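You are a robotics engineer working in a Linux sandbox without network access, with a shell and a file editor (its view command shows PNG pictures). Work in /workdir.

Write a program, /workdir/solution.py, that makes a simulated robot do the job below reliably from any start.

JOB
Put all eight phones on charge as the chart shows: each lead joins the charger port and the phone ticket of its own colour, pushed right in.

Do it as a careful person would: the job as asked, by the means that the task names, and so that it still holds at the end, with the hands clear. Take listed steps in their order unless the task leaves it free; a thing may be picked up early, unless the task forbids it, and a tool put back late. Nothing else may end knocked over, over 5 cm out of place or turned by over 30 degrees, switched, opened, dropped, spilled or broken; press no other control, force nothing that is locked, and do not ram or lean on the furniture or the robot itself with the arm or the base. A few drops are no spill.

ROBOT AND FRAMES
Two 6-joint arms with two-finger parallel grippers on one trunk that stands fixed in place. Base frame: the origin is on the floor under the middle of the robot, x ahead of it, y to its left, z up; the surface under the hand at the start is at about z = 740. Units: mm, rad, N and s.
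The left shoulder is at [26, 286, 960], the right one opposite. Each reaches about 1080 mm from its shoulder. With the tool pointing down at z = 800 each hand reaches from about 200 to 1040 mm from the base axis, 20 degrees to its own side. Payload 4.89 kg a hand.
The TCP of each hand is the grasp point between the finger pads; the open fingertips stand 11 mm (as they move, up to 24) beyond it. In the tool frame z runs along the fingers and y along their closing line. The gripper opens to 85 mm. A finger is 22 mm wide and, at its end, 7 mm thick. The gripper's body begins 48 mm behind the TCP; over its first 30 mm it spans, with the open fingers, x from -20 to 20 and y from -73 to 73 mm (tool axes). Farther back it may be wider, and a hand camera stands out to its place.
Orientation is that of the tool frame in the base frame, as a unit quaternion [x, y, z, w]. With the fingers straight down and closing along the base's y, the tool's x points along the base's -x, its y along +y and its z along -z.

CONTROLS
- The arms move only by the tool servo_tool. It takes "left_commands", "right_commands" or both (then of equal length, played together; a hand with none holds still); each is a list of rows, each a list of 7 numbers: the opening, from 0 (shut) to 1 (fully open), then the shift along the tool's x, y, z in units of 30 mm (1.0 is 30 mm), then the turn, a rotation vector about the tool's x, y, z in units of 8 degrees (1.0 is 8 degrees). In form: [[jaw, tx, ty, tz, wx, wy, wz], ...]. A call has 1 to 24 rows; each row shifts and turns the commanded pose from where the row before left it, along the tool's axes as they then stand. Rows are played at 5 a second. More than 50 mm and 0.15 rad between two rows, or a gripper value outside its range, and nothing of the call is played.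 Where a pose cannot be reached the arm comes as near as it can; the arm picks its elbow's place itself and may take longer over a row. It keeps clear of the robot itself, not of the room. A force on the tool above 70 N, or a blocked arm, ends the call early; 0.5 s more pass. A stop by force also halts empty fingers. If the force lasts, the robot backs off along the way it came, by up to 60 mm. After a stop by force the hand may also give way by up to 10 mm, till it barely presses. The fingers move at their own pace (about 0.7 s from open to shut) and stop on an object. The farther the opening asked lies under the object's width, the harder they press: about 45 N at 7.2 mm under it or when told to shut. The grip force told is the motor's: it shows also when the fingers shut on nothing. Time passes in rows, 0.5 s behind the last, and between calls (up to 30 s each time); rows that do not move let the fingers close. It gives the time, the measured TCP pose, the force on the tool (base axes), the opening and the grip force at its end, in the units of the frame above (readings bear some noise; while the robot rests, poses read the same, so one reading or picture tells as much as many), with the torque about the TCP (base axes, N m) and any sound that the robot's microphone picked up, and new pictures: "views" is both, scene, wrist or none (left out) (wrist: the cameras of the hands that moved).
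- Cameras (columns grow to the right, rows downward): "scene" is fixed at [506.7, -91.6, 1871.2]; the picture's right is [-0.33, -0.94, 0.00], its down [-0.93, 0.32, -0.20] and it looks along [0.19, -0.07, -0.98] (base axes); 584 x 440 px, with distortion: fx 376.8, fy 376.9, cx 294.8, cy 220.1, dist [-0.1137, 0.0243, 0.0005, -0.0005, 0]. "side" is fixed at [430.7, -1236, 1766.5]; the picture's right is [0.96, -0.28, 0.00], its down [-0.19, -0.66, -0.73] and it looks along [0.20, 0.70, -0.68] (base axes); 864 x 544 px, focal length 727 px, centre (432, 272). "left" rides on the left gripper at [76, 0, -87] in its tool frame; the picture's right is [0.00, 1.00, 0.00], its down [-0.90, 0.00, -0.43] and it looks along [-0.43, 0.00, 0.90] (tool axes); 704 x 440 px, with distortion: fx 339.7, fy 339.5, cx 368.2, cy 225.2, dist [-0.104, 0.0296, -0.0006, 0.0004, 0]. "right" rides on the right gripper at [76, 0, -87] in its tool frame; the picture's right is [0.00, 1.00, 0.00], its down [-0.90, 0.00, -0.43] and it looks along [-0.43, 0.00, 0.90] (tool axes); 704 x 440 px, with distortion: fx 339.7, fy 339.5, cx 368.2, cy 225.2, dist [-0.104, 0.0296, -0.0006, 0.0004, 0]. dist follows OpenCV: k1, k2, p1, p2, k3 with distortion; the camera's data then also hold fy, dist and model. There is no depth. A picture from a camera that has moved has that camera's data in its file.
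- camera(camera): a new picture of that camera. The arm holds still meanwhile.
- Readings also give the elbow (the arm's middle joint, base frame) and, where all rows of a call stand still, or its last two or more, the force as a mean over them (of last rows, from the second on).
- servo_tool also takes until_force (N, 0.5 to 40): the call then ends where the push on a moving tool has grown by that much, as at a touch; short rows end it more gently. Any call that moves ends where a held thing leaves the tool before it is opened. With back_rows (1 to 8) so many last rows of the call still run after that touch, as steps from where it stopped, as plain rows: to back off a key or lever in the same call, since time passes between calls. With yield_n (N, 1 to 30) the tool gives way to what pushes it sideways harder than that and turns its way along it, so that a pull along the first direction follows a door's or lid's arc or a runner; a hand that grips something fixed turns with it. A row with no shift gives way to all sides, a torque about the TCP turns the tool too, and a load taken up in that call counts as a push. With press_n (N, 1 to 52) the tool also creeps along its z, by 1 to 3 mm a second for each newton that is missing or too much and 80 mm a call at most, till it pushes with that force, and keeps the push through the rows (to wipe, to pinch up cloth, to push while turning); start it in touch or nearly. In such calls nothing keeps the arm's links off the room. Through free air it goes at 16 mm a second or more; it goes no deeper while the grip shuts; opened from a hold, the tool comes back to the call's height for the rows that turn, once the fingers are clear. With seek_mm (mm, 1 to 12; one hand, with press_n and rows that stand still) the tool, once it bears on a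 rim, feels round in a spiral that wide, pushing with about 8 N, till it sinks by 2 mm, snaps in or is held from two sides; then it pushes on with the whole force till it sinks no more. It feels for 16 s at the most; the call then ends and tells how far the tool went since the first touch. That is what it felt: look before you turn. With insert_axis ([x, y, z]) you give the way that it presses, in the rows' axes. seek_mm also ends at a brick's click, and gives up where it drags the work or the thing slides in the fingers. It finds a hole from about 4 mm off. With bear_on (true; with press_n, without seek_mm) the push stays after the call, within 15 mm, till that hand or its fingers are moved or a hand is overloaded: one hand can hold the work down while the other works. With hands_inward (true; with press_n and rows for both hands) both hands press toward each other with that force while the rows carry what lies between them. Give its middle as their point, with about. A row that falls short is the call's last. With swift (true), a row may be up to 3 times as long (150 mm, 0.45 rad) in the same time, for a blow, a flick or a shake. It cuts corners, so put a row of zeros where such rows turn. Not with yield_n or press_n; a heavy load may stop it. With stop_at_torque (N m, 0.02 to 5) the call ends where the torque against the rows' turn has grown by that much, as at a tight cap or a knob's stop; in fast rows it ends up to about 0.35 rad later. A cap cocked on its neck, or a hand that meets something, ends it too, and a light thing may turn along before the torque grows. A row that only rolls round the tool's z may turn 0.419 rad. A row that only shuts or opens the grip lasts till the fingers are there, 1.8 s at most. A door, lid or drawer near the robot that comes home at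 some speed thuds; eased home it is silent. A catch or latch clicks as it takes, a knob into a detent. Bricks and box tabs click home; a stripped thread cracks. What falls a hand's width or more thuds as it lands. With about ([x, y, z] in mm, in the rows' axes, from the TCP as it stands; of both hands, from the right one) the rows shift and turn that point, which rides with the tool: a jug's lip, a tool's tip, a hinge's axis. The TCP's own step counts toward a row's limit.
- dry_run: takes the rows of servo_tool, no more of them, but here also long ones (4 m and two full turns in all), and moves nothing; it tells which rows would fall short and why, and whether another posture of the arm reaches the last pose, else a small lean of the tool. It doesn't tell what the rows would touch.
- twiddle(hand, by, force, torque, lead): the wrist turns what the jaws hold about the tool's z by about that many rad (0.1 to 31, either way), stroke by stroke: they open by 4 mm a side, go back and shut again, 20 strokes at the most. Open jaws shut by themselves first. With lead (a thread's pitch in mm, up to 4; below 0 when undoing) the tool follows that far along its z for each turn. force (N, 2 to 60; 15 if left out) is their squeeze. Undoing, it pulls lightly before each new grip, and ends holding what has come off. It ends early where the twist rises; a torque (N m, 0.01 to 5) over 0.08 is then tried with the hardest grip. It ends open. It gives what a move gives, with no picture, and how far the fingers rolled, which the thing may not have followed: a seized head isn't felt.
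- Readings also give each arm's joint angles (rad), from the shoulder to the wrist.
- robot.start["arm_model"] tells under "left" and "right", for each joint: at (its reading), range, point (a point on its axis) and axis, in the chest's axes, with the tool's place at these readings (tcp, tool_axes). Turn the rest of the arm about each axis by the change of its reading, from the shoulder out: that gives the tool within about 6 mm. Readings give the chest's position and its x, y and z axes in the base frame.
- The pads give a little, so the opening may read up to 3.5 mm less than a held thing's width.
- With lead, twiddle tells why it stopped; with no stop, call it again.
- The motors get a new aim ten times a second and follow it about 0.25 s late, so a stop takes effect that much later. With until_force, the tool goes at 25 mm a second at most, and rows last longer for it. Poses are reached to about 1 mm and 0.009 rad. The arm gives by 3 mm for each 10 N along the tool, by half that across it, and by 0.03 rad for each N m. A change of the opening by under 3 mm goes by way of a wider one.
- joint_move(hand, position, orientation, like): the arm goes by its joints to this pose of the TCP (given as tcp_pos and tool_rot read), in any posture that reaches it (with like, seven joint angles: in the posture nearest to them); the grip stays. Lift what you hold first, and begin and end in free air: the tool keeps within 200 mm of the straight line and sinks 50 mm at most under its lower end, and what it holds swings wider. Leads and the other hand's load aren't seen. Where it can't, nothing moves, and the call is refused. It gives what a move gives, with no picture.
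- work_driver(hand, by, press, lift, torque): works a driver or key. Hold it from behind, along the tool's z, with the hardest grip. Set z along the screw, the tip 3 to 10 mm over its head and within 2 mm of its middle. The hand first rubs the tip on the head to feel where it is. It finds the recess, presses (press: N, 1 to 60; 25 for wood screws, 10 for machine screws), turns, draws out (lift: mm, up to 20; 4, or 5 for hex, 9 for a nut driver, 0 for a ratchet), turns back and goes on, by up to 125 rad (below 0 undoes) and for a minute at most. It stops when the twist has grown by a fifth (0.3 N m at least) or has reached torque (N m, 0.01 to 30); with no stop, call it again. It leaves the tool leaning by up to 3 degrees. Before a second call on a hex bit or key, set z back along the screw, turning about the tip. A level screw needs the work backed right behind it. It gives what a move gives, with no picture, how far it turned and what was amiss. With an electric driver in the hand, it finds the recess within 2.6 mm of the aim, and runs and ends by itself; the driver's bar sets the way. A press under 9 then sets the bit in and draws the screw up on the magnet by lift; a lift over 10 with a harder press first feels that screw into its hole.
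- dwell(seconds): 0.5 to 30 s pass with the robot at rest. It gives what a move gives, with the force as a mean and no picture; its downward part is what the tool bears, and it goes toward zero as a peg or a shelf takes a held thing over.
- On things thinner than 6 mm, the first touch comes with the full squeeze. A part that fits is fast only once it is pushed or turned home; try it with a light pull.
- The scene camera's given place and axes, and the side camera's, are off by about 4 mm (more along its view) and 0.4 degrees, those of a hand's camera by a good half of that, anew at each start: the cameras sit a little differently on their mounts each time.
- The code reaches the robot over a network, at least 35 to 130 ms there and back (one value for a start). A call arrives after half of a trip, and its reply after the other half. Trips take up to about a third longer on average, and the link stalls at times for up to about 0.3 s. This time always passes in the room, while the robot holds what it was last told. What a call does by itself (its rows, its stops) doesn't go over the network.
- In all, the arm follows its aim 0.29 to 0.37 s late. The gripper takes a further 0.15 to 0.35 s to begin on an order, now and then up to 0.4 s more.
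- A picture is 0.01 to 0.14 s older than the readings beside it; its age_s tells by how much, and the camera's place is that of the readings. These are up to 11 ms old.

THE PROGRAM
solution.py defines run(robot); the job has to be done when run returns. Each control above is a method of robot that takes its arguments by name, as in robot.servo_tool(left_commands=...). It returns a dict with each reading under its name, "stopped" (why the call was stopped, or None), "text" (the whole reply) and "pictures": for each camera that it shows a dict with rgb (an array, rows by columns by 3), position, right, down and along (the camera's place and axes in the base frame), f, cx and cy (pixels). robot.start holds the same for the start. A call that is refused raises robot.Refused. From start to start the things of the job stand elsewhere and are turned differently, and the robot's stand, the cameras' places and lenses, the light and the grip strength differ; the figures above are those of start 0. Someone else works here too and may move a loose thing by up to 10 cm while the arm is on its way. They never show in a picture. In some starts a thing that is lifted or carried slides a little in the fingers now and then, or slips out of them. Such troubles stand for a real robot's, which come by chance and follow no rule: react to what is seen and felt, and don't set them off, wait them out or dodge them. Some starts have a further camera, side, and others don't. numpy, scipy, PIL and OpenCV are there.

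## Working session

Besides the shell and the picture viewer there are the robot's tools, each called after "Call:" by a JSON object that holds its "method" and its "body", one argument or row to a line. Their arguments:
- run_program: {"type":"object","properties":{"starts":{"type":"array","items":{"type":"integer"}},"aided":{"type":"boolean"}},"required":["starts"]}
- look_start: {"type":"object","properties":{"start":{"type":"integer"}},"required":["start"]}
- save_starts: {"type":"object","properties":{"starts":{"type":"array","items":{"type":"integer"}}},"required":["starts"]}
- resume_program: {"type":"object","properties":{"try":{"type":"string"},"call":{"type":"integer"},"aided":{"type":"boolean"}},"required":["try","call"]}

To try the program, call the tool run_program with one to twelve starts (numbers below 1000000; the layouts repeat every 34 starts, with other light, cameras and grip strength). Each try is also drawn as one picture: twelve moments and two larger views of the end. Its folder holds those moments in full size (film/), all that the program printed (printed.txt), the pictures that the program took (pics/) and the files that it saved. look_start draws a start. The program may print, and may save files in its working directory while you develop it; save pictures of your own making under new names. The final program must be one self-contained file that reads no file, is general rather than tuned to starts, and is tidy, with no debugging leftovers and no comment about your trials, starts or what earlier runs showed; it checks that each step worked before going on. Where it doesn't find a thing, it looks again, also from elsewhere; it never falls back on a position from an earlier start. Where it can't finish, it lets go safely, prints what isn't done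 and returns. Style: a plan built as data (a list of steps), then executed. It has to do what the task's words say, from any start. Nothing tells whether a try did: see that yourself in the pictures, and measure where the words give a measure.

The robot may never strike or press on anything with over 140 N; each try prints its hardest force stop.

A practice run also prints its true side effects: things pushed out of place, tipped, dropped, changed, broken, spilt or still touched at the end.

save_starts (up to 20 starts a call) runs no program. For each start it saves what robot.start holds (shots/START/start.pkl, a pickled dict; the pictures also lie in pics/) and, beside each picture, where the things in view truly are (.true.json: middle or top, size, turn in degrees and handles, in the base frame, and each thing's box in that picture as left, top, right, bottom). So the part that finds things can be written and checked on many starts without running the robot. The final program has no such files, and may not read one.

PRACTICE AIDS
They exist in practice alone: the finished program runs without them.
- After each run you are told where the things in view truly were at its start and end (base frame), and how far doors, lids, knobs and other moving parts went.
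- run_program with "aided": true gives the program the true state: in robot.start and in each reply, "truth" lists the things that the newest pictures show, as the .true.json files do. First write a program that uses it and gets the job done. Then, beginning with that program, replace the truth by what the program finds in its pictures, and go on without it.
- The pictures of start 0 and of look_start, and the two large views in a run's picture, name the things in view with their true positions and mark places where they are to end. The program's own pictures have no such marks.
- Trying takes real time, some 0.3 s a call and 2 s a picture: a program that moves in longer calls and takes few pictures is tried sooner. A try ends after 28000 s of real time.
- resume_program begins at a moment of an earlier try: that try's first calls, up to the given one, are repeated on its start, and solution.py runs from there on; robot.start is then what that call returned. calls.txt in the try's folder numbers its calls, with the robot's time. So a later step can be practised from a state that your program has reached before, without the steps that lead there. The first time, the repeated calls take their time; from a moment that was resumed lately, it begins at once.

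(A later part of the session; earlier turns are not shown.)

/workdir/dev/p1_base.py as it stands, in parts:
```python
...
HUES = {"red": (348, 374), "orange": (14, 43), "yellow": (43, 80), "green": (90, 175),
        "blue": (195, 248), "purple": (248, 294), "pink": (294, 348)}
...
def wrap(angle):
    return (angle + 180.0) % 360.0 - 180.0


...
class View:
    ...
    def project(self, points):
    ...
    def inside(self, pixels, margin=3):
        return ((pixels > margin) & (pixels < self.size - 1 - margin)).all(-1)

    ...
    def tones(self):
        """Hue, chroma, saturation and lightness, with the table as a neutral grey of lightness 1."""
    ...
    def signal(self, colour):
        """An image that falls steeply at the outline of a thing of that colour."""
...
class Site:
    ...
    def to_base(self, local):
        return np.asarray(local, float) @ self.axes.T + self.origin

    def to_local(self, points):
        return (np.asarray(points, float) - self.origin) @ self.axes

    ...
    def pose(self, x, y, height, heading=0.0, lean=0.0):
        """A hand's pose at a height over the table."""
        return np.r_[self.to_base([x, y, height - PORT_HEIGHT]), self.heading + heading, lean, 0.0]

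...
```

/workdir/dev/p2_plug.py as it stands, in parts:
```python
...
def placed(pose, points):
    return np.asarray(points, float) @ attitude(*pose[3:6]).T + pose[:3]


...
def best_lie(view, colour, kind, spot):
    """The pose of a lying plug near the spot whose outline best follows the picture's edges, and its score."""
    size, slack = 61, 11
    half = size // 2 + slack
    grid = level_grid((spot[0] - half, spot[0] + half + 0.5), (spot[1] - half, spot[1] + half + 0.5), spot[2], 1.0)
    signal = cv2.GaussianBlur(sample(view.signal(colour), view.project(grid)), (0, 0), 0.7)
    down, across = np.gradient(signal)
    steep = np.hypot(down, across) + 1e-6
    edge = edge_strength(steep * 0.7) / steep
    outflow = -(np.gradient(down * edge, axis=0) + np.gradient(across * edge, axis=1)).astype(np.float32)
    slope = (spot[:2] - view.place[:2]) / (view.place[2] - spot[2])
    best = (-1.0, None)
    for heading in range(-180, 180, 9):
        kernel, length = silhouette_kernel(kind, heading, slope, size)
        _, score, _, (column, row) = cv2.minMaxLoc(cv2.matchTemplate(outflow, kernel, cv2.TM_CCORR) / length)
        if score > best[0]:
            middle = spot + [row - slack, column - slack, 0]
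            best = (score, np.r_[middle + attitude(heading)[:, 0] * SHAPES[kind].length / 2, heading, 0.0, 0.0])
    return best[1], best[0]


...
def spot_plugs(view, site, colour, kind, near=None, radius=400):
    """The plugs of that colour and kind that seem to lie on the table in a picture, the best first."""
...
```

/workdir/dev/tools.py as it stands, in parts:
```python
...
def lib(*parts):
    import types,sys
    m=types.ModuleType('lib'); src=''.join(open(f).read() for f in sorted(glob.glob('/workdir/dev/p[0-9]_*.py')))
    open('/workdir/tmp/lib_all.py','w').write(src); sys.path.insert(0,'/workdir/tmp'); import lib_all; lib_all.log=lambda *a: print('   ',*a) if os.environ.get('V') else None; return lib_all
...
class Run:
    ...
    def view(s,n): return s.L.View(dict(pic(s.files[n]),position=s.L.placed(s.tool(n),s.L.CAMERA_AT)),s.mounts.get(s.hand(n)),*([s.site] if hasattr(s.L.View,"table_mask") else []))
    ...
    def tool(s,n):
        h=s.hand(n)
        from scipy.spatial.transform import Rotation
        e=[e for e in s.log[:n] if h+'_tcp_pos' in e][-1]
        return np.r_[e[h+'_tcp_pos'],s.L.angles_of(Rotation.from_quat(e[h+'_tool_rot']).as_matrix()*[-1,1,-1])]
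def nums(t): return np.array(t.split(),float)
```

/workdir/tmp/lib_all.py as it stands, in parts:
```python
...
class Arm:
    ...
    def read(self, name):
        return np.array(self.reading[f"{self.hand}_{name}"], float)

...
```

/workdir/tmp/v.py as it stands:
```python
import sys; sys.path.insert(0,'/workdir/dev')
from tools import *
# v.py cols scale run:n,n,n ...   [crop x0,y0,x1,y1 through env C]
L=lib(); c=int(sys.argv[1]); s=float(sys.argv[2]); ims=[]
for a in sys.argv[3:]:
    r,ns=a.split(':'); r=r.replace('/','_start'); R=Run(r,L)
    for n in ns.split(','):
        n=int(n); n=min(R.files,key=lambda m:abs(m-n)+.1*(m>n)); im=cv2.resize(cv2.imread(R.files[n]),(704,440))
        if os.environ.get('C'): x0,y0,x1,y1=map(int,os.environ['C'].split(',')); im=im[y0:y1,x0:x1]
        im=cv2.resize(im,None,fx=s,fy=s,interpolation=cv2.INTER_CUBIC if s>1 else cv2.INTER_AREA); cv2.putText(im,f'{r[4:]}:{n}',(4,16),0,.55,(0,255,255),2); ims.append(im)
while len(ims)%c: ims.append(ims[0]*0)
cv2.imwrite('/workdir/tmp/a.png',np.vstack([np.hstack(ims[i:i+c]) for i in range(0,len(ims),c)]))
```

```bash
cd /workdir && cat > tmp/e38.py <<'EOF'
import sys,types; sys.path.insert(0,'/workdir/dev')
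from tools import *
def load(d):
    m=types.ModuleType('m'); exec(''.join(open(f).read() for f in sorted(glob.glob(d+'/p[0-9]_*.py'))),m.__dict__); m.log=lambda *a:None; return m
old,new=load('old/dev_v6'),load('dev')
for d,c in(('020_start91','yellow'),('023_start130','pink'),('023_start134','yellow')):
    for L in(old,new):
        R=Run(d,L); n=[int(l.split()[0]) for l in R.lines if ' survey ' in l][0]
        ns=[m for m in sorted(R.files) if m<=n][-6:]
        print(d,c,[(m,R.view(m).grey.round().astype(int).tolist(),[(R.site.to_local(s.pose[:3])[:2].round().astype(int).tolist(),round(float(s.score),2)) for s in L.spot_plugs(R.view(m),R.site,c,'usb')]) for m in ns[1:5]])
EOF
python tmp/e38.py
```

```text
020_start91 yellow [(22, [203, 203, 199], [([-109, -114], 0.91), ([-77, -93], 0.64)]), (24, [217, 218, 216], [([-108, -115], 0.91), ([-78, -96], 0.86)]), (26, [196, 197, 195], [([-107, -116], 0.86), ([-77, -94], 0.66)]), (28, [209, 210, 208], [])]
020_start91 yellow [(22, [206, 206, 204], [([-108, -114], 0.91), ([-77, -93], 0.64)]), (24, [218, 220, 218], [([-77, -96], 0.82), ([-108, -115], 0.81)]), (26, [197, 199, 197], [([-107, -116], 0.79), ([-76, -94], 0.63)]), (28, [213, 214, 211], [])]
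023_start130 pink [(48, [237, 245, 244], []), (50, [211, 219, 222], [([-249, -115], 0.73), ([-214, -122], 0.67)]), (52, [209, 216, 218], [([-250, -116], 0.64)]), (54, [223, 230, 233], [])]
023_start130 pink [(48, [236, 248, 252], []), (50, [209, 219, 223], [([-214, -122], 0.73), ([-250, -115], 0.65)]), (52, [206, 216, 220], [([-250, -116], 0.6)]), (54, [223, 233, 238], [])]
023_start134 yellow [(22, [186, 186, 180], [([-213, -147], 0.78), ([-179, -150], 0.61)]), (24, [171, 170, 167], [([-214, -150], 0.94), ([-179, -152], 0.8)]), (26, [178, 177, 173], [([-214, -150], 0.93), ([-176, -151], 0.62)]), (28, [168, 166, 162], [])]
023_start134 yellow [(22, [187, 188, 184], [([-213, -147], 0.74), ([-179, -150], 0.62)]), (24, [171, 172, 169], [([-214, -150], 0.79), ([-179, -153], 0.75)]), (26, [178, 179, 175], [([-215, -150], 0.83), ([-176, -151], 0.6)]), (28, [167, 168, 165], [])]
```

```bash
cd /workdir && cat > tmp/e39.py <<'EOF'
import sys,types; sys.path.insert(0,'/workdir/dev')
from tools import *
L=lib(); H={c:[] for c in L.COLOURS}
for d in sorted(glob.glob('runs/020_*')+glob.glob('runs/023_*')):
    R=Run(d,L); step=None; seen=set()
    for l in R.lines:
        w=l.split()
        if len(w)>5 and w[4]=='==': step=w[5:]
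        if len(w)>5 and w[4]=='sight' and 'None' not in l and float(w[-1])>.7 and step[1] not in seen and step[2]=='charger' and step[1]!='white':
            seen.add(step[1]); p=nums(re.findall(r'\[(.*?)\]',l)[1]); pose=np.r_[R.site.to_base(p[:3]-[0,0,30]),p[3:]]
            n0=[int(l.split()[0]) for l in R.lines if ' survey ' in l and int(l.split()[0])<int(w[0])][-1]
            far=min([m for m in sorted(R.files) if m<=n0][-6:],key=lambda m:np.linalg.norm(R.tool(m)[:2]-pose[:2]))
            for k,n in enumerate((int(w[1][1:]),far)):
                v=R.view(n); x,y=np.meshgrid(np.linspace(-20,-2,10),np.linspace(-6.5,6.5,9)); px=v.project(L.placed(pose,np.stack([x,y,0*x],-1)))
                if not v.inside(px).all(): continue
                ij=px.round().astype(int); h=v.tones()[0][ij[...,1],ij[...,0]]; s=v.tones()[2][ij[...,1],ij[...,0]]
                mid=np.mean(L.HUES[step[1]]); h=L.wrap(h-mid)+mid
                if np.median(s)>.08: H[step[1]].append(np.percentile(h,[10,50,90]))
for c,a in H.items():
    if a: a=np.array(a); print(c,L.HUES[c],len(a),'p10',np.percentile(a[:,0],[0,5,50]).round(0),'median',np.percentile(a[:,1],[0,5,50,95,100]).round(0),'p90',np.percentile(a[:,2],[50,95,100]).round(0))
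EOF
time python tmp/e39.py
```

```text
red (348, 374) 47 p10 [360. 361. 362.] median [361. 361. 362. 363. 364.] p90 [363. 363. 364.]
orange (14, 43) 48 p10 [23. 24. 25.] median [23. 24. 26. 37. 41.] p90 [27. 39. 43.]
yellow (43, 80) 48 p10 [46. 48. 50.] median [46. 48. 52. 60. 62.] p90 [53. 61. 63.]
green (90, 175) 48 p10 [127. 130. 132.] median [128. 130. 132. 135. 136.] p90 [133. 135. 137.]
blue (195, 248) 48 p10 [219. 220. 222.] median [220. 220. 222. 224. 225.] p90 [223. 224. 226.]
purple (248, 294) 48 p10 [261. 268. 271.] median [264. 270. 272. 274. 281.] p90 [273. 274. 284.]
pink (294, 348) 44 p10 [273. 304. 330.] median [292. 312. 331. 338. 339.] p90 [334. 339. 340.]
real	0m25.920s
user	0m22.908s
sys	0m1.684s
```

```bash
cd /workdir && cat > tmp/e38.py <<'EOF'
import sys,types; sys.path.insert(0,'/workdir/dev')
from tools import *
def load(d):
    m=types.ModuleType('m'); exec(''.join(open(f).read() for f in sorted(glob.glob(d+'/p[0-9]_*.py'))),m.__dict__); m.log=lambda *a:None; return m
old,new=load('old/dev_v6'),load('dev'); ims=[]
for d,c,n,p in(('023_start134','yellow',24,(-205,-150)),('020_start91','yellow',24,(-95,-110))):
    for L in(old,new):
        R=Run(d,L); v=R.view(n); u=v.project(R.site.to_base([*p,-26])).astype(int); sl=np.s_[max(0,u[1]-45):max(0,u[1]-45)+90,u[0]-55:u[0]+55]
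        print(v.grey, v.signal(c)[sl].max(), np.median(v.tones()[2][sl]))
        row=[v.rgb[sl][...,::-1].astype(np.uint8), cv2.cvtColor(np.clip(v.signal(c)[sl]*600,0,255).astype(np.uint8),cv2.COLOR_GRAY2BGR)]
        ims.append(cv2.resize(np.vstack(row),None,fx=3.5,fy=3.5,interpolation=cv2.INTER_NEAREST))
cv2.imwrite('tmp/a.png',np.hstack(ims))
EOF
python tmp/e38.py
```

```text
[171. 170. 167.] 0.74369645 0.012563663
[171. 172. 169.] 0.7458431 0.010242227
[217. 218. 216.] 0.51076084 0.012570079
[218. 220. 218.] 0.51094484 0.015571807
```

View /workdir/tmp/a.png

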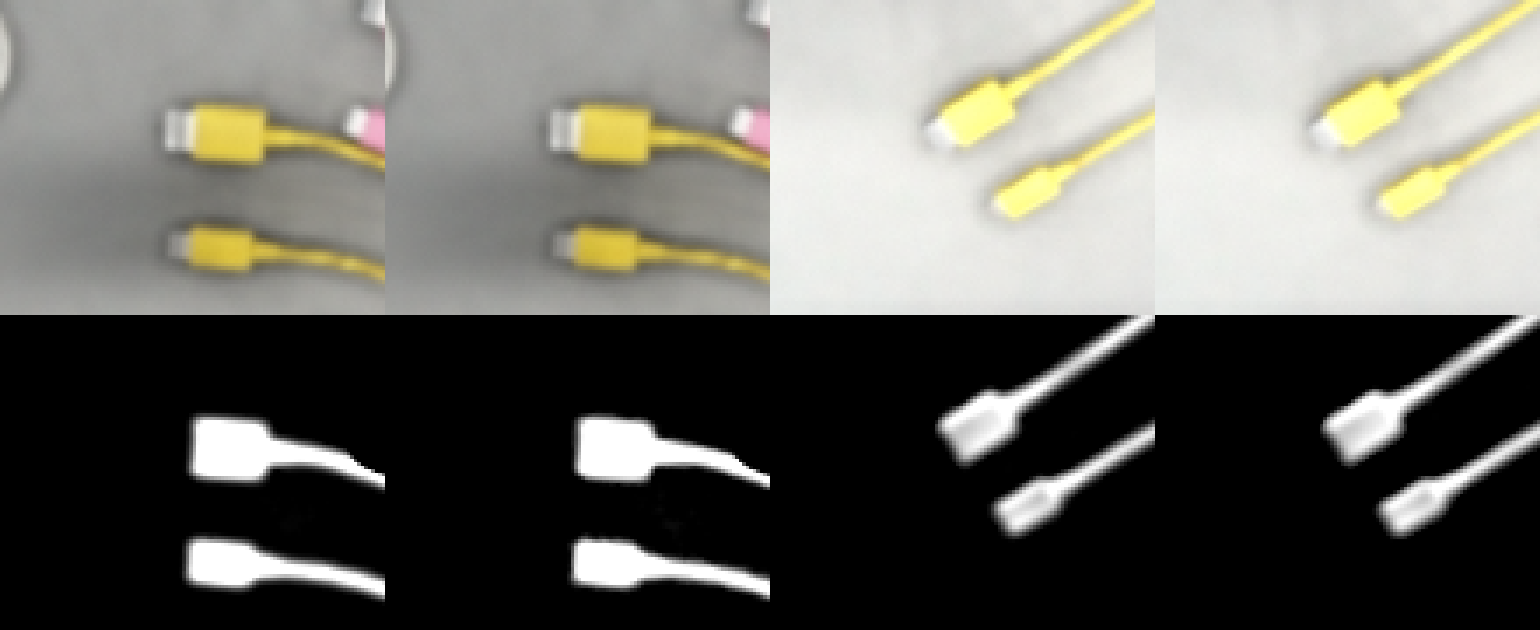

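```bash
cd /workdir && cat > tmp/e40.py <<'EOF'
import sys,types; sys.path.insert(0,'/workdir/dev')
from tools import *
src=''.join(open(f).read() for f in sorted(glob.glob('dev/p[0-9]_*.py')))
def load(cap):
    s=src.replace("    down, across = np.gradient(signal)\n",f"    signal = signal * min(1.0, {cap} / max(signal[half - 8:half + 9, half - 8:half + 9].max(), 1e-3))\n    down, across = np.gradient(signal)\n")
    m=types.ModuleType('m'); exec(s,m.__dict__); m.log=lambda *a:None; return m
caps=eval(sys.argv[2]); Ls=[load(c) for c in caps]; rows=[]
for d in sorted(glob.glob('runs/020_*')+glob.glob('runs/023_*'))[int(sys.argv[1])::2]:
    R=Run(d,Ls[0]); n=[int(l.split()[0]) for l in R.lines if ' survey ' in l][0]
    vs=[R.view(m) for m in [m for m in sorted(R.files) if m<=n][-6:]]
    step=None; done=set()
    for l in R.lines:
        w=l.split()
        if len(w)>5 and w[4]=='==': step=w[5:]
        if len(w)>5 and w[4]=='sight' and 'None' not in l: p=nums(re.findall(r'\[(.*?)\]',l)[1])
        if len(w)>5 and w[4]=='taken' and step[1] not in done:
            done.add(step[1]); c=step[1]
            if step[-1]!='charger' or abs(float(w[5])-16)>.7: continue
            P=R.site.to_base(p[:3]-[0,0,30]); v=min(vs,key=lambda v:np.linalg.norm(v.place-P)); r=[]
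            for L in Ls:
                f=L.spot_plugs(v,R.site,c,'usb',P,90); good=[s.score for s in f if np.linalg.norm(s.pose[:2]-P[:2])<8]; bad=[s.score for s in f if np.linalg.norm(s.pose[:2]-P[:2])>=8]
                r.append((max(good,default=0),max(bad,default=0)))
            rows.append((d,c,r))
pickle.dump(rows,open(f'tmp/e40_{sys.argv[1]}.pkl','wb'))
EOF
(python tmp/e40.py 0 "(9,.25,.15)" & python tmp/e40.py 1 "(9,.25,.15)"; wait); python - <<'EOF'
import pickle,numpy as np
rows=pickle.load(open('/workdir/tmp/e40_0.pkl','rb'))+pickle.load(open('/workdir/tmp/e40_1.pkl','rb'))
a=np.array([r[2] for r in rows]); ok=(a[:,:,0]>0).any(1); print(len(a),ok.sum()); a=a[ok]
for k in range(a.shape[1]): print('true',np.percentile(a[:,k,0],[0,2,10,50]).round(2),'false',np.percentile(a[:,k,1],[50,90,98,100]).round(2),'margin',np.percentile(a[:,k,0]-a[:,k,1],[0,1,2,5,10,50]).round(2))
EOF
```

```text
191 142
true [0.45 0.64 0.82 0.95] false [0.7  0.83 0.85 0.88] margin [-0.12 -0.1  -0.04  0.05  0.1   0.2 ]
true [0.   0.51 0.75 0.89] false [0.56 0.72 0.74 0.75] margin [-0.12 -0.06 -0.04  0.04  0.14  0.27]
true [0.   0.   0.   0.69] false [0.   0.   0.   0.57] margin [-0.07  0.    0.    0.    0.    0.69]
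```

```bash
cd /workdir && for d in runs/017_* runs/020_* runs/023_*; do grep -B3 -E "left the tool" $d/log.txt | grep -v FAILED | sed -E 's/ +[0-9]+s +[0-9]+r//' | cut -c1-140 | sed "s|^|${d:5} |"; done | grep -v -- '--$' | tail -50; cat tmp/calls.py; python tmp/calls.py runs/023_start115 383 398
```

```text
020_start72   36 p34 down [0.2 -0.8 0.6 0.0 0.3 -0.1] [0.0 -0.3 0.0] False
020_start72   37 p34 width 15.90 [-0.1 -1.0 0.7]
020_start72   37 p34 taken 15.90 [-0.1 -1.0 0.7] [-75.4 99.8 25.1 116.7 0.3 -0.1]
020_start72   39 p34 TROUBLE the right hand was stopped in row 8 (right hand): the held thing left the tool; the commanded pose is now the measured one
020_start87  462 p460 down [-0.5 0.1 -0.3 -0.3 -0.3 0.1] [-1.2 -0.4 -0.9] False
020_start87  463 p460 width 15.80 [0.2 -0.1 1.1]
020_start87  463 p460 taken 15.80 [0.2 -0.1 1.1] [-234.3 318.1 24.2 72.0 -0.3 0.1]
020_start87  465 p460 TROUBLE the right hand was stopped in row 8 (right hand): the held thing left the tool; the commanded pose is now the measured one
023_start115  388 p382 TROUBLE the yellow lead lies where its loop will be
023_start115  388 p382 == survey_leads
023_start115  397 p396 HEARD thud
023_start115  397 p396 TROUBLE the right hand was stopped in row 8 (right hand): the held thing left the tool; the commanded pose is now the measured one
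023_start119  234 p231 width 16.10 [-0.5 -0.3 -0.3]
023_start119  234 p231 taken 16.10 [-0.5 -0.3 -0.3] [-188.4 -377.1 24.3 -94.9 -0.3 0.2]
023_start119  235 p231 HEARD thud
023_start119  236 p231 TROUBLE the right hand was stopped in row 9 (right hand): the held thing left the tool; the commanded pose is now the measured one
023_start134  249 p246 width 16.00 [-0.4 0.3 0.2]
023_start134  249 p246 taken 16.00 [-0.4 0.3 0.2] [-46.7 -456.0 25.0 -93.9 -0.1 -0.2]
023_start134  250 p246 HEARD thud
023_start134  251 p246 TROUBLE the right hand was stopped in row 9 (right hand): the held thing left the tool; the commanded pose is now the measured one
import sys,pickle,numpy as np
L=pickle.load(open(sys.argv[1]+'/log.pkl','rb'))
for e in L[int(sys.argv[2])-1:int(sys.argv[3])]:
    if e['call']=='camera': print(e['n'],'camera'); continue
    h='left' if 'left_commands' in e['args'] else 'right'; r=np.array(e['args'][h+'_commands'])
    print(e['n'],e['time'],h,len(r),'sum',(r[:,1:4].sum(0)*30).round(1),{k:v for k,v in e['args'].items() if 'comm' not in k},e[h+'_tcp_pos'],e[h+'_contact_force'],e[h+'_grip_width'],(e['stopped'] or '')[:90],e.get('heard',''),[k for k in e if 'short' in k or 'reach' in k])
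383 739.6 right 18 sum [-119.1  177.7    1.4] {} [571.2, 166.7, 1159.2] [0.0, -0.3, -0.1] 16.1   []
384 742.2 right 10 sum [-110.7  -10.2  193.8] {} [555.7, 277.0, 964.6] [0.0, 0.1, -1.4] 16.1   []
385 744.5 right 8 sum [-49.9  -1.  188.1] {} [541.5, 322.8, 777.0] [-0.1, -0.3, 0.1] 16.1   []
386 746.1 right 5 sum [-1.  -2.7 12.3] {'until_force': 5} [544.4, 324.7, 764.5] [0.1, 0.0, 0.5] 16.1   []
387 747.6 right 1 sum [0. 0. 0.] {} [544.4, 324.7, 764.6] [-0.8, -0.3, -0.3] 26.3   []
388 749.3 right 5 sum [ 2.00e-01 -1.00e-01 -1.11e+02] {} [545.5, 324.4, 875.6] [0.1, -0.4, -0.3] 26.3   []
389 754.5 right 23 sum [ 569.7 -597.9 -144.1] {} [731.5, -609.9, 1019.4] [0.8, 0.9, -0.2] 26.2   []
390 camera
391 756.2 right 4 sum [126.2 -21.  -31. ] {} [604.9, -630.1, 1050.0] [0.2, -0.6, -0.9] 26.2   []
392 camera
393 759.2 right 7 sum [ -0.4 269.2  -0.9] {} [605.5, -362.9, 1050.2] [0.6, 1.2, 0.1] 26.2   []
394 camera
395 761.4 right 7 sum [  0.3 262.   -0.7] {} [605.9, -103.7, 1049.4] [0.8, 0.4, 0.1] 26.2   []
396 camera
397 763.9 right 8 sum [ 8.000e-01  2.728e+02 -2.000e-01] {} [607.3, 172.0, 1053.4] [0.1, 0.3, 0.1] 23.2 stopped in row 8 (right hand): the held thing left the tool; the commanded pose is now the thud []
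398 769.3 right 19 sum [-128.7 -782.7   33. ] {} [738.7, -613.3, 1021.8] [0.2, 0.0, 0.7] 23.2  thud, thud []
```

```bash
cd /workdir && python tmp/e35.py | cut -c1-170
```

```text
usb 299 first try 253 snap in enter 0 2nd push 0
  entered stopped False 286 [2.7 2.9 3.4 4.1 4.3]
  entered stopped True 9 [2.8 2.8 3.5 3.8 3.8]
  seen x [-1.3 -0.4  1.2  2.4  3.4] corr with gap 0.45 gap [-2.6 -1.3 -0.4  0.3  1.3]
     017/0 gre [ 0.9 -1.6] 0 0.6 2.6(6) 3.7(9) | -0.3S
     017/0 pur [ 2.3 -3.1] -3 0.93 0.6! 0.3! 2.9(7) | -0.1S
     017/16 blu [ 1.3 -1.4] -1 0.82 2.5(6) 3.6(8) | -0.3S
     017/2 whi [0.6 0.1] 0 0.48 2.2(6) 3.1(6) | -0.1S
     017/2 blu [ 1.9 -2.3] -6 0.86 -0.1! 0.4! 2.9(6) | -0.3S
     017/21 whi [0.1 0.6] 1 0.6 2.6(7) 3.0(7) | -0.4S
     017/25 pin [0.9 0. ] -1 0.67 2.5(7) 3.1(9) | 0.5S
     017/27 gre [ 1.2 -1.4] -8 0.55 2.6(5) 3.4(6) | -0.1S
     017/3 whi [ 1.4 -0.9] 2 0.41 1.1! 1.2! 1.2! 1.4! 1.1! 1.3! 4.1(7) | -1.1S
     017/3 ora [1.  0.7] -1 0.39 0.5! 0.5! 0.4! 0.6! 0.6! 0.6! 0.7! 0.6! | 
     017/31 red [ 1.9 -1.6] 0 0.79 2.3(5) 3.5(7) | -0.2S
     020/101 gre [ 2.5 -2.1] 2 0.83 2.5(7) 3.1(7) | 0.2S
     020/101 ora [ 1.6 -1.4] -6 0.88 0.4! 3.2(6) | -0.0S
     020/69 gre [ 1.4 -0.8] 1 0.85 2.6(7) 3.2(6) | -0.2S
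     020/72 pur [-0.8 -3.5] 2 0.69 3.4(8) | -1.0 -3.0
     020/75 red [ 2.3 -1.6] 0 0.77 2.4(5) 3.1(7) | 0.4S
     020/75 pur [-0.6  0.2] -3 0.57 0.5! 2.7(6) | -0.1S
     020/75 gre [ 1.5 -1.8] 1 0.75 -0.3! 3.5(9) | -0.4S
     020/76 red [0.1 0.2] 0 0.68 2.5(6) 3.4(10) | 0.3S
     020/76 blu [ 1.6 -2.1] 0 0.82 2.4(5) 3.4(6) | -0.2S
     020/86 red [ 1.3 -1. ] 3 0.84 2.7(7) 0.1! 3.3(6) | -0.2S
     020/86 pur [ 1.4 -1.5] 0 0.79 -0.3! -0.4! 3.1(7) | 0.1S
     020/86 yel [ 0.6 -0.3] -1 0.68 2.2(5) 3.6! | 0.6S
     020/86 pin [-0.2 -0.3] -3 0.71 -0.5! 1.7! -0.2! -0.0! 0.1! 3.5(8) | -0.1S
     020/88 ora [ 1.6 -2.4] -3 0.84 0.6! 0.8! 2.9(6) | -0.3S
     020/90 whi [ 1.1 -0.6] 5 0.7 1.7(4) 3.1(6) | 0.2S
     020/90 red [ 2.3 -1.3] 1 0.84 2.3(7) 3.5(9) | -0.2S
     020/91 whi [ 1.5 -0.7] 2 0.52 2.6(7) 3.4(8) | -0.7S
     023/113 ora [ 0.9 -1.1] -3 0.69 0.5! 2.0! 3.4(7) | -0.5S
     023/115 blu [ 1.7 -1.4] 1 0.86 0.0! 3.7! | -0.2S
     023/115 pur [ 2.6 -2.9] 0 0.95 0.4! 3.1(8) | -0.8S
     023/115 ora [ 2.3 -1.9] 4 0.87 0.3! 4.3(8) | -0.1S
     023/116 red [1.9 0. ] 1 0.82 -0.6! 3.0(8) | 0.6S
     023/116 pur [ 1.3 -1.3] 0 0.75 0.5! 3.5(5) | -0.4S
     023/126 blu [ 1.5 -1.4] 0 0.81 2.7(6) 4.3(9) | -0.3S
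     023/126 ora [ 2.4 -1.8] 0 0.91 2.7(6) 3.6(6) | 0.0S
     023/128 pur [-1.9 -2.2] 4 0.42 3.6(4) | 4.5 3.3
     023/130 red [ 0.2 -1.3] -1 0.74 1.6! 3.6(5) | -1.4S
     023/130 whi [ 0.3 -0.1] 2 0.59 2.5(4) 3.3(6) | -0.8S
     023/130 pin [ 1.3 -2.2] 1 0.54 0.7! 4.2(6) | -0.8S
     023/130 gre [-0.3  0.3] -4 0.77 2.6(4) 3.9(7) | -0.8S
     023/131 red [ 1.7 -1.3] 3 0.86 0.4! 3.0(6) | 0.1S
     023/131 ora [ 1.3 -1.7] 1 0.86 2.4(5) 3.9(8) | -0.6S
     023/131 whi [-0.2  0.3] 2 0.47 0.7! 3.2(6) | -0.4S
     023/73 pur [ 1.5 -1.1] 0 0.76 2.5(7) 3.5(7) | -0.7S
     023/78 yel [ 0.6 -0.1] 3 0.83 2.0(7) 2.3! 2.5(7) -0.3! 2.3(7) -0.3! -0.3! -0.3! | 
flat 179 first try 159 snap in enter 2 2nd push 0
  entered stopped False 168 [2.7 2.8 3.4 4.2 4.8]
  entered stopped True 7 [3.  3.  4.  4.9 5. ]
  seen x [-1.7  -0.86  0.3   1.66  2.5 ] corr with gap 0.41 gap [-3.1 -2.  -1.1 -0.2  1.4]
     017/15 whi [0.8 0.3] -1 0.39 2.6(7) 2.4(7) 2.4(8) 2.7(9) | -0.7S
     017/21 pin [-1.1  0.8] -2 0.58 2.7(3) 4.3(7) | -1.6S
     017/3 yel [ 0.4 -0.4] 2 0.85 2.7(5) 3.2(8) | -0.6S
     017/31 whi [-1.  -0.9] 1 0.46 0.7! 3.2(8) | -1.2S
     017/31 ora [2.3 1.7] 0 0.69 0.9! 0.8! 0.9! 0.8! 0.8! 0.9! 0.8! 3.5(6) | -0.4S
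     020/101 ora [ 0.7 -0.4] 0 0.75 2.4! 3.6(8) | -0.5S
     020/73 pin [1.  0.7] -3 0.57 2.4(9) 2.2! 3.2S | 
     020/76 whi [ 0.7 -0.6] 0 0.43 1.8(4) 3.9(6) | -0.7S
     020/78 pin [0.2 0.2] -3 0.82 -0.6! 3.1(5) | -0.8S
     020/78 blu [ 1.3 -0.2] 3 0.85 2.6(5) 3.1(6) | -0.4S
     020/86 pin [2.2 2.3] -2 0.61 -0.5! -0.4! -0.5! 4.3(7) | 1.4S
     020/87 pin [-1.2 -0.4] -1 0.54 1.9(6) 1.5! 5.0! | -0.8S
     020/90 blu [ 1.3 -1. ] 1 0.81 2.6(7) 3.1(9) | 0.3S
     023/113 whi [0.5 0.3] -1 0.39 2.5(7) 2.7(7) | -0.8S
     023/113 pin [0.2 0.2] 0 0.63 2.1(6) 3.5(8) | -0.5S
     023/115 whi [-1.9 -0.8] -2 0.47 3.7! | 3.2 1.7
     023/115 whi [0.2 0.3] 0 0.5 2.6! 3.2(6) | -1.1S
     023/116 whi [-2.1  0.2] 2 0.53 2.5! 2.4! 2.3! 3.6(4) | 2.0 -3.9
     023/126 yel [0.3 0.3] 0 0.72 1.6(3) 3.7(7) | -1.2S
     023/73 ora [0.5 0.9] 0 0.7 2.4(8) 3.1(8) | -0.8S
round 107 first try 106 snap in enter 0 2nd push 0
  entered stopped False 107 [3.7 4.1 4.9 6.  6.5]
  seen x [-0.8   -0.2    0.55   1.375  2.   ] corr with gap 0.47 gap [-1.7 -1.4 -0.5  0.4  0.9]
     017/21 pur [-0.3 -0.9] 1 0.64 0.5(6) 0.6! 5.2(4) | -0.5S
```

```bash
cd /workdir && grep " phone [a-z]* \[" runs/023_start130/log.txt | cut -c1-170; cat runs/017_*/log.txt runs/020_*/log.txt runs/023_*/log.txt | grep -E " phone [a-z]+ \[" | python -c "
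import sys,re,collections,numpy as np
Q=collections.defaultdict(list)
for l in sys.stdin:
    c=l.split()[5]; o=sorted(eval(l[l.index('['):]),reverse=True); Q[c].append((o[0][0] if o else 0, o[1][0] if len(o)>1 else 0))
for c,q in Q.items(): q=np.array(q); print(c,np.sort(q[:,0])[:5],np.median(q[:,0]),'rival',np.sort(q[:,1]/np.maximum(q[:,0],.01))[-3:].round(2))
"; python tmp/v.py 4 0.62 023/130:2,4,6,9,11,13,15,17
```

```text
  18 p18     27s   51r phone red [(1.3, 'round', [79.8, 194.3, 43.3])]
  18 p18     27s   52r phone orange [(1.43, 'flat', [79.8, 269.4, 40.3]), (0.37, 'round', [78.8, 4.5, 43.3])]
  18 p18     27s   53r phone yellow [(2.35, 'flat', [79.8, 119.2, 40.3])]
  18 p18     27s   54r phone green [(1.65, 'round', [79.8, -43.8, 43.3])]
  18 p18     27s   55r phone blue [(2.62, 'flat', [79.8, 31.0, 40.3])]
  18 p18     27s   55r phone purple [(1.24, 'round', [79.7, -193.9, 43.3])]
  18 p18     27s   56r phone pink [(0.26, 'flat', [80.0, -113.4, 40.3])]
  44 p44     78s  133r phone red [(1.76, 'round', [79.8, 194.2, 43.3])]
  44 p44     78s  134r phone orange [(1.82, 'flat', [79.8, 269.3, 40.3]), (0.52, 'round', [83.4, -6.4, 43.3])]
  44 p44     78s  135r phone yellow [(2.47, 'flat', [79.8, 119.2, 40.3])]
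  44 p44     78s  135r phone green [(1.64, 'round', [79.8, -44.0, 43.3])]
  44 p44     78s  135r phone blue [(2.6, 'flat', [79.8, 31.0, 40.3])]
  44 p44     78s  136r phone purple [(1.33, 'round', [79.7, -194.0, 43.3])]
  44 p44     78s  136r phone pink [(1.09, 'flat', [80.0, -118.8, 40.3])]
  44 p44     78s  138r phone white [(2.7, 'flat', [79.9, -269.2, 40.3])]
red [0.56 0.72 0.72 0.73 0.74] 1.31 rival [0. 0. 0.]
orange [0.71 0.73 0.8  0.91 0.97] 1.61 rival [0.38 0.39 0.42]
yellow [1.3  1.37 1.44 1.45 1.54] 2.22 rival [0.15 0.16 0.24]
green [0.99 1.05 1.1  1.12 1.12] 1.64 rival [0. 0. 0.]
blue [1.55 1.62 1.64 1.73 1.79] 2.36 rival [0.17 0.19 0.23]
purple [1.24 1.27 1.28 1.31 1.33] 1.6 rival [0. 0. 0.]
pink [0.26 1.02 1.09 1.26 1.27] 1.72 rival [0.19 0.19 0.2 ]
white [2.01 2.02 2.03 2.09 2.13] 2.53 rival [0. 0. 0.]
```

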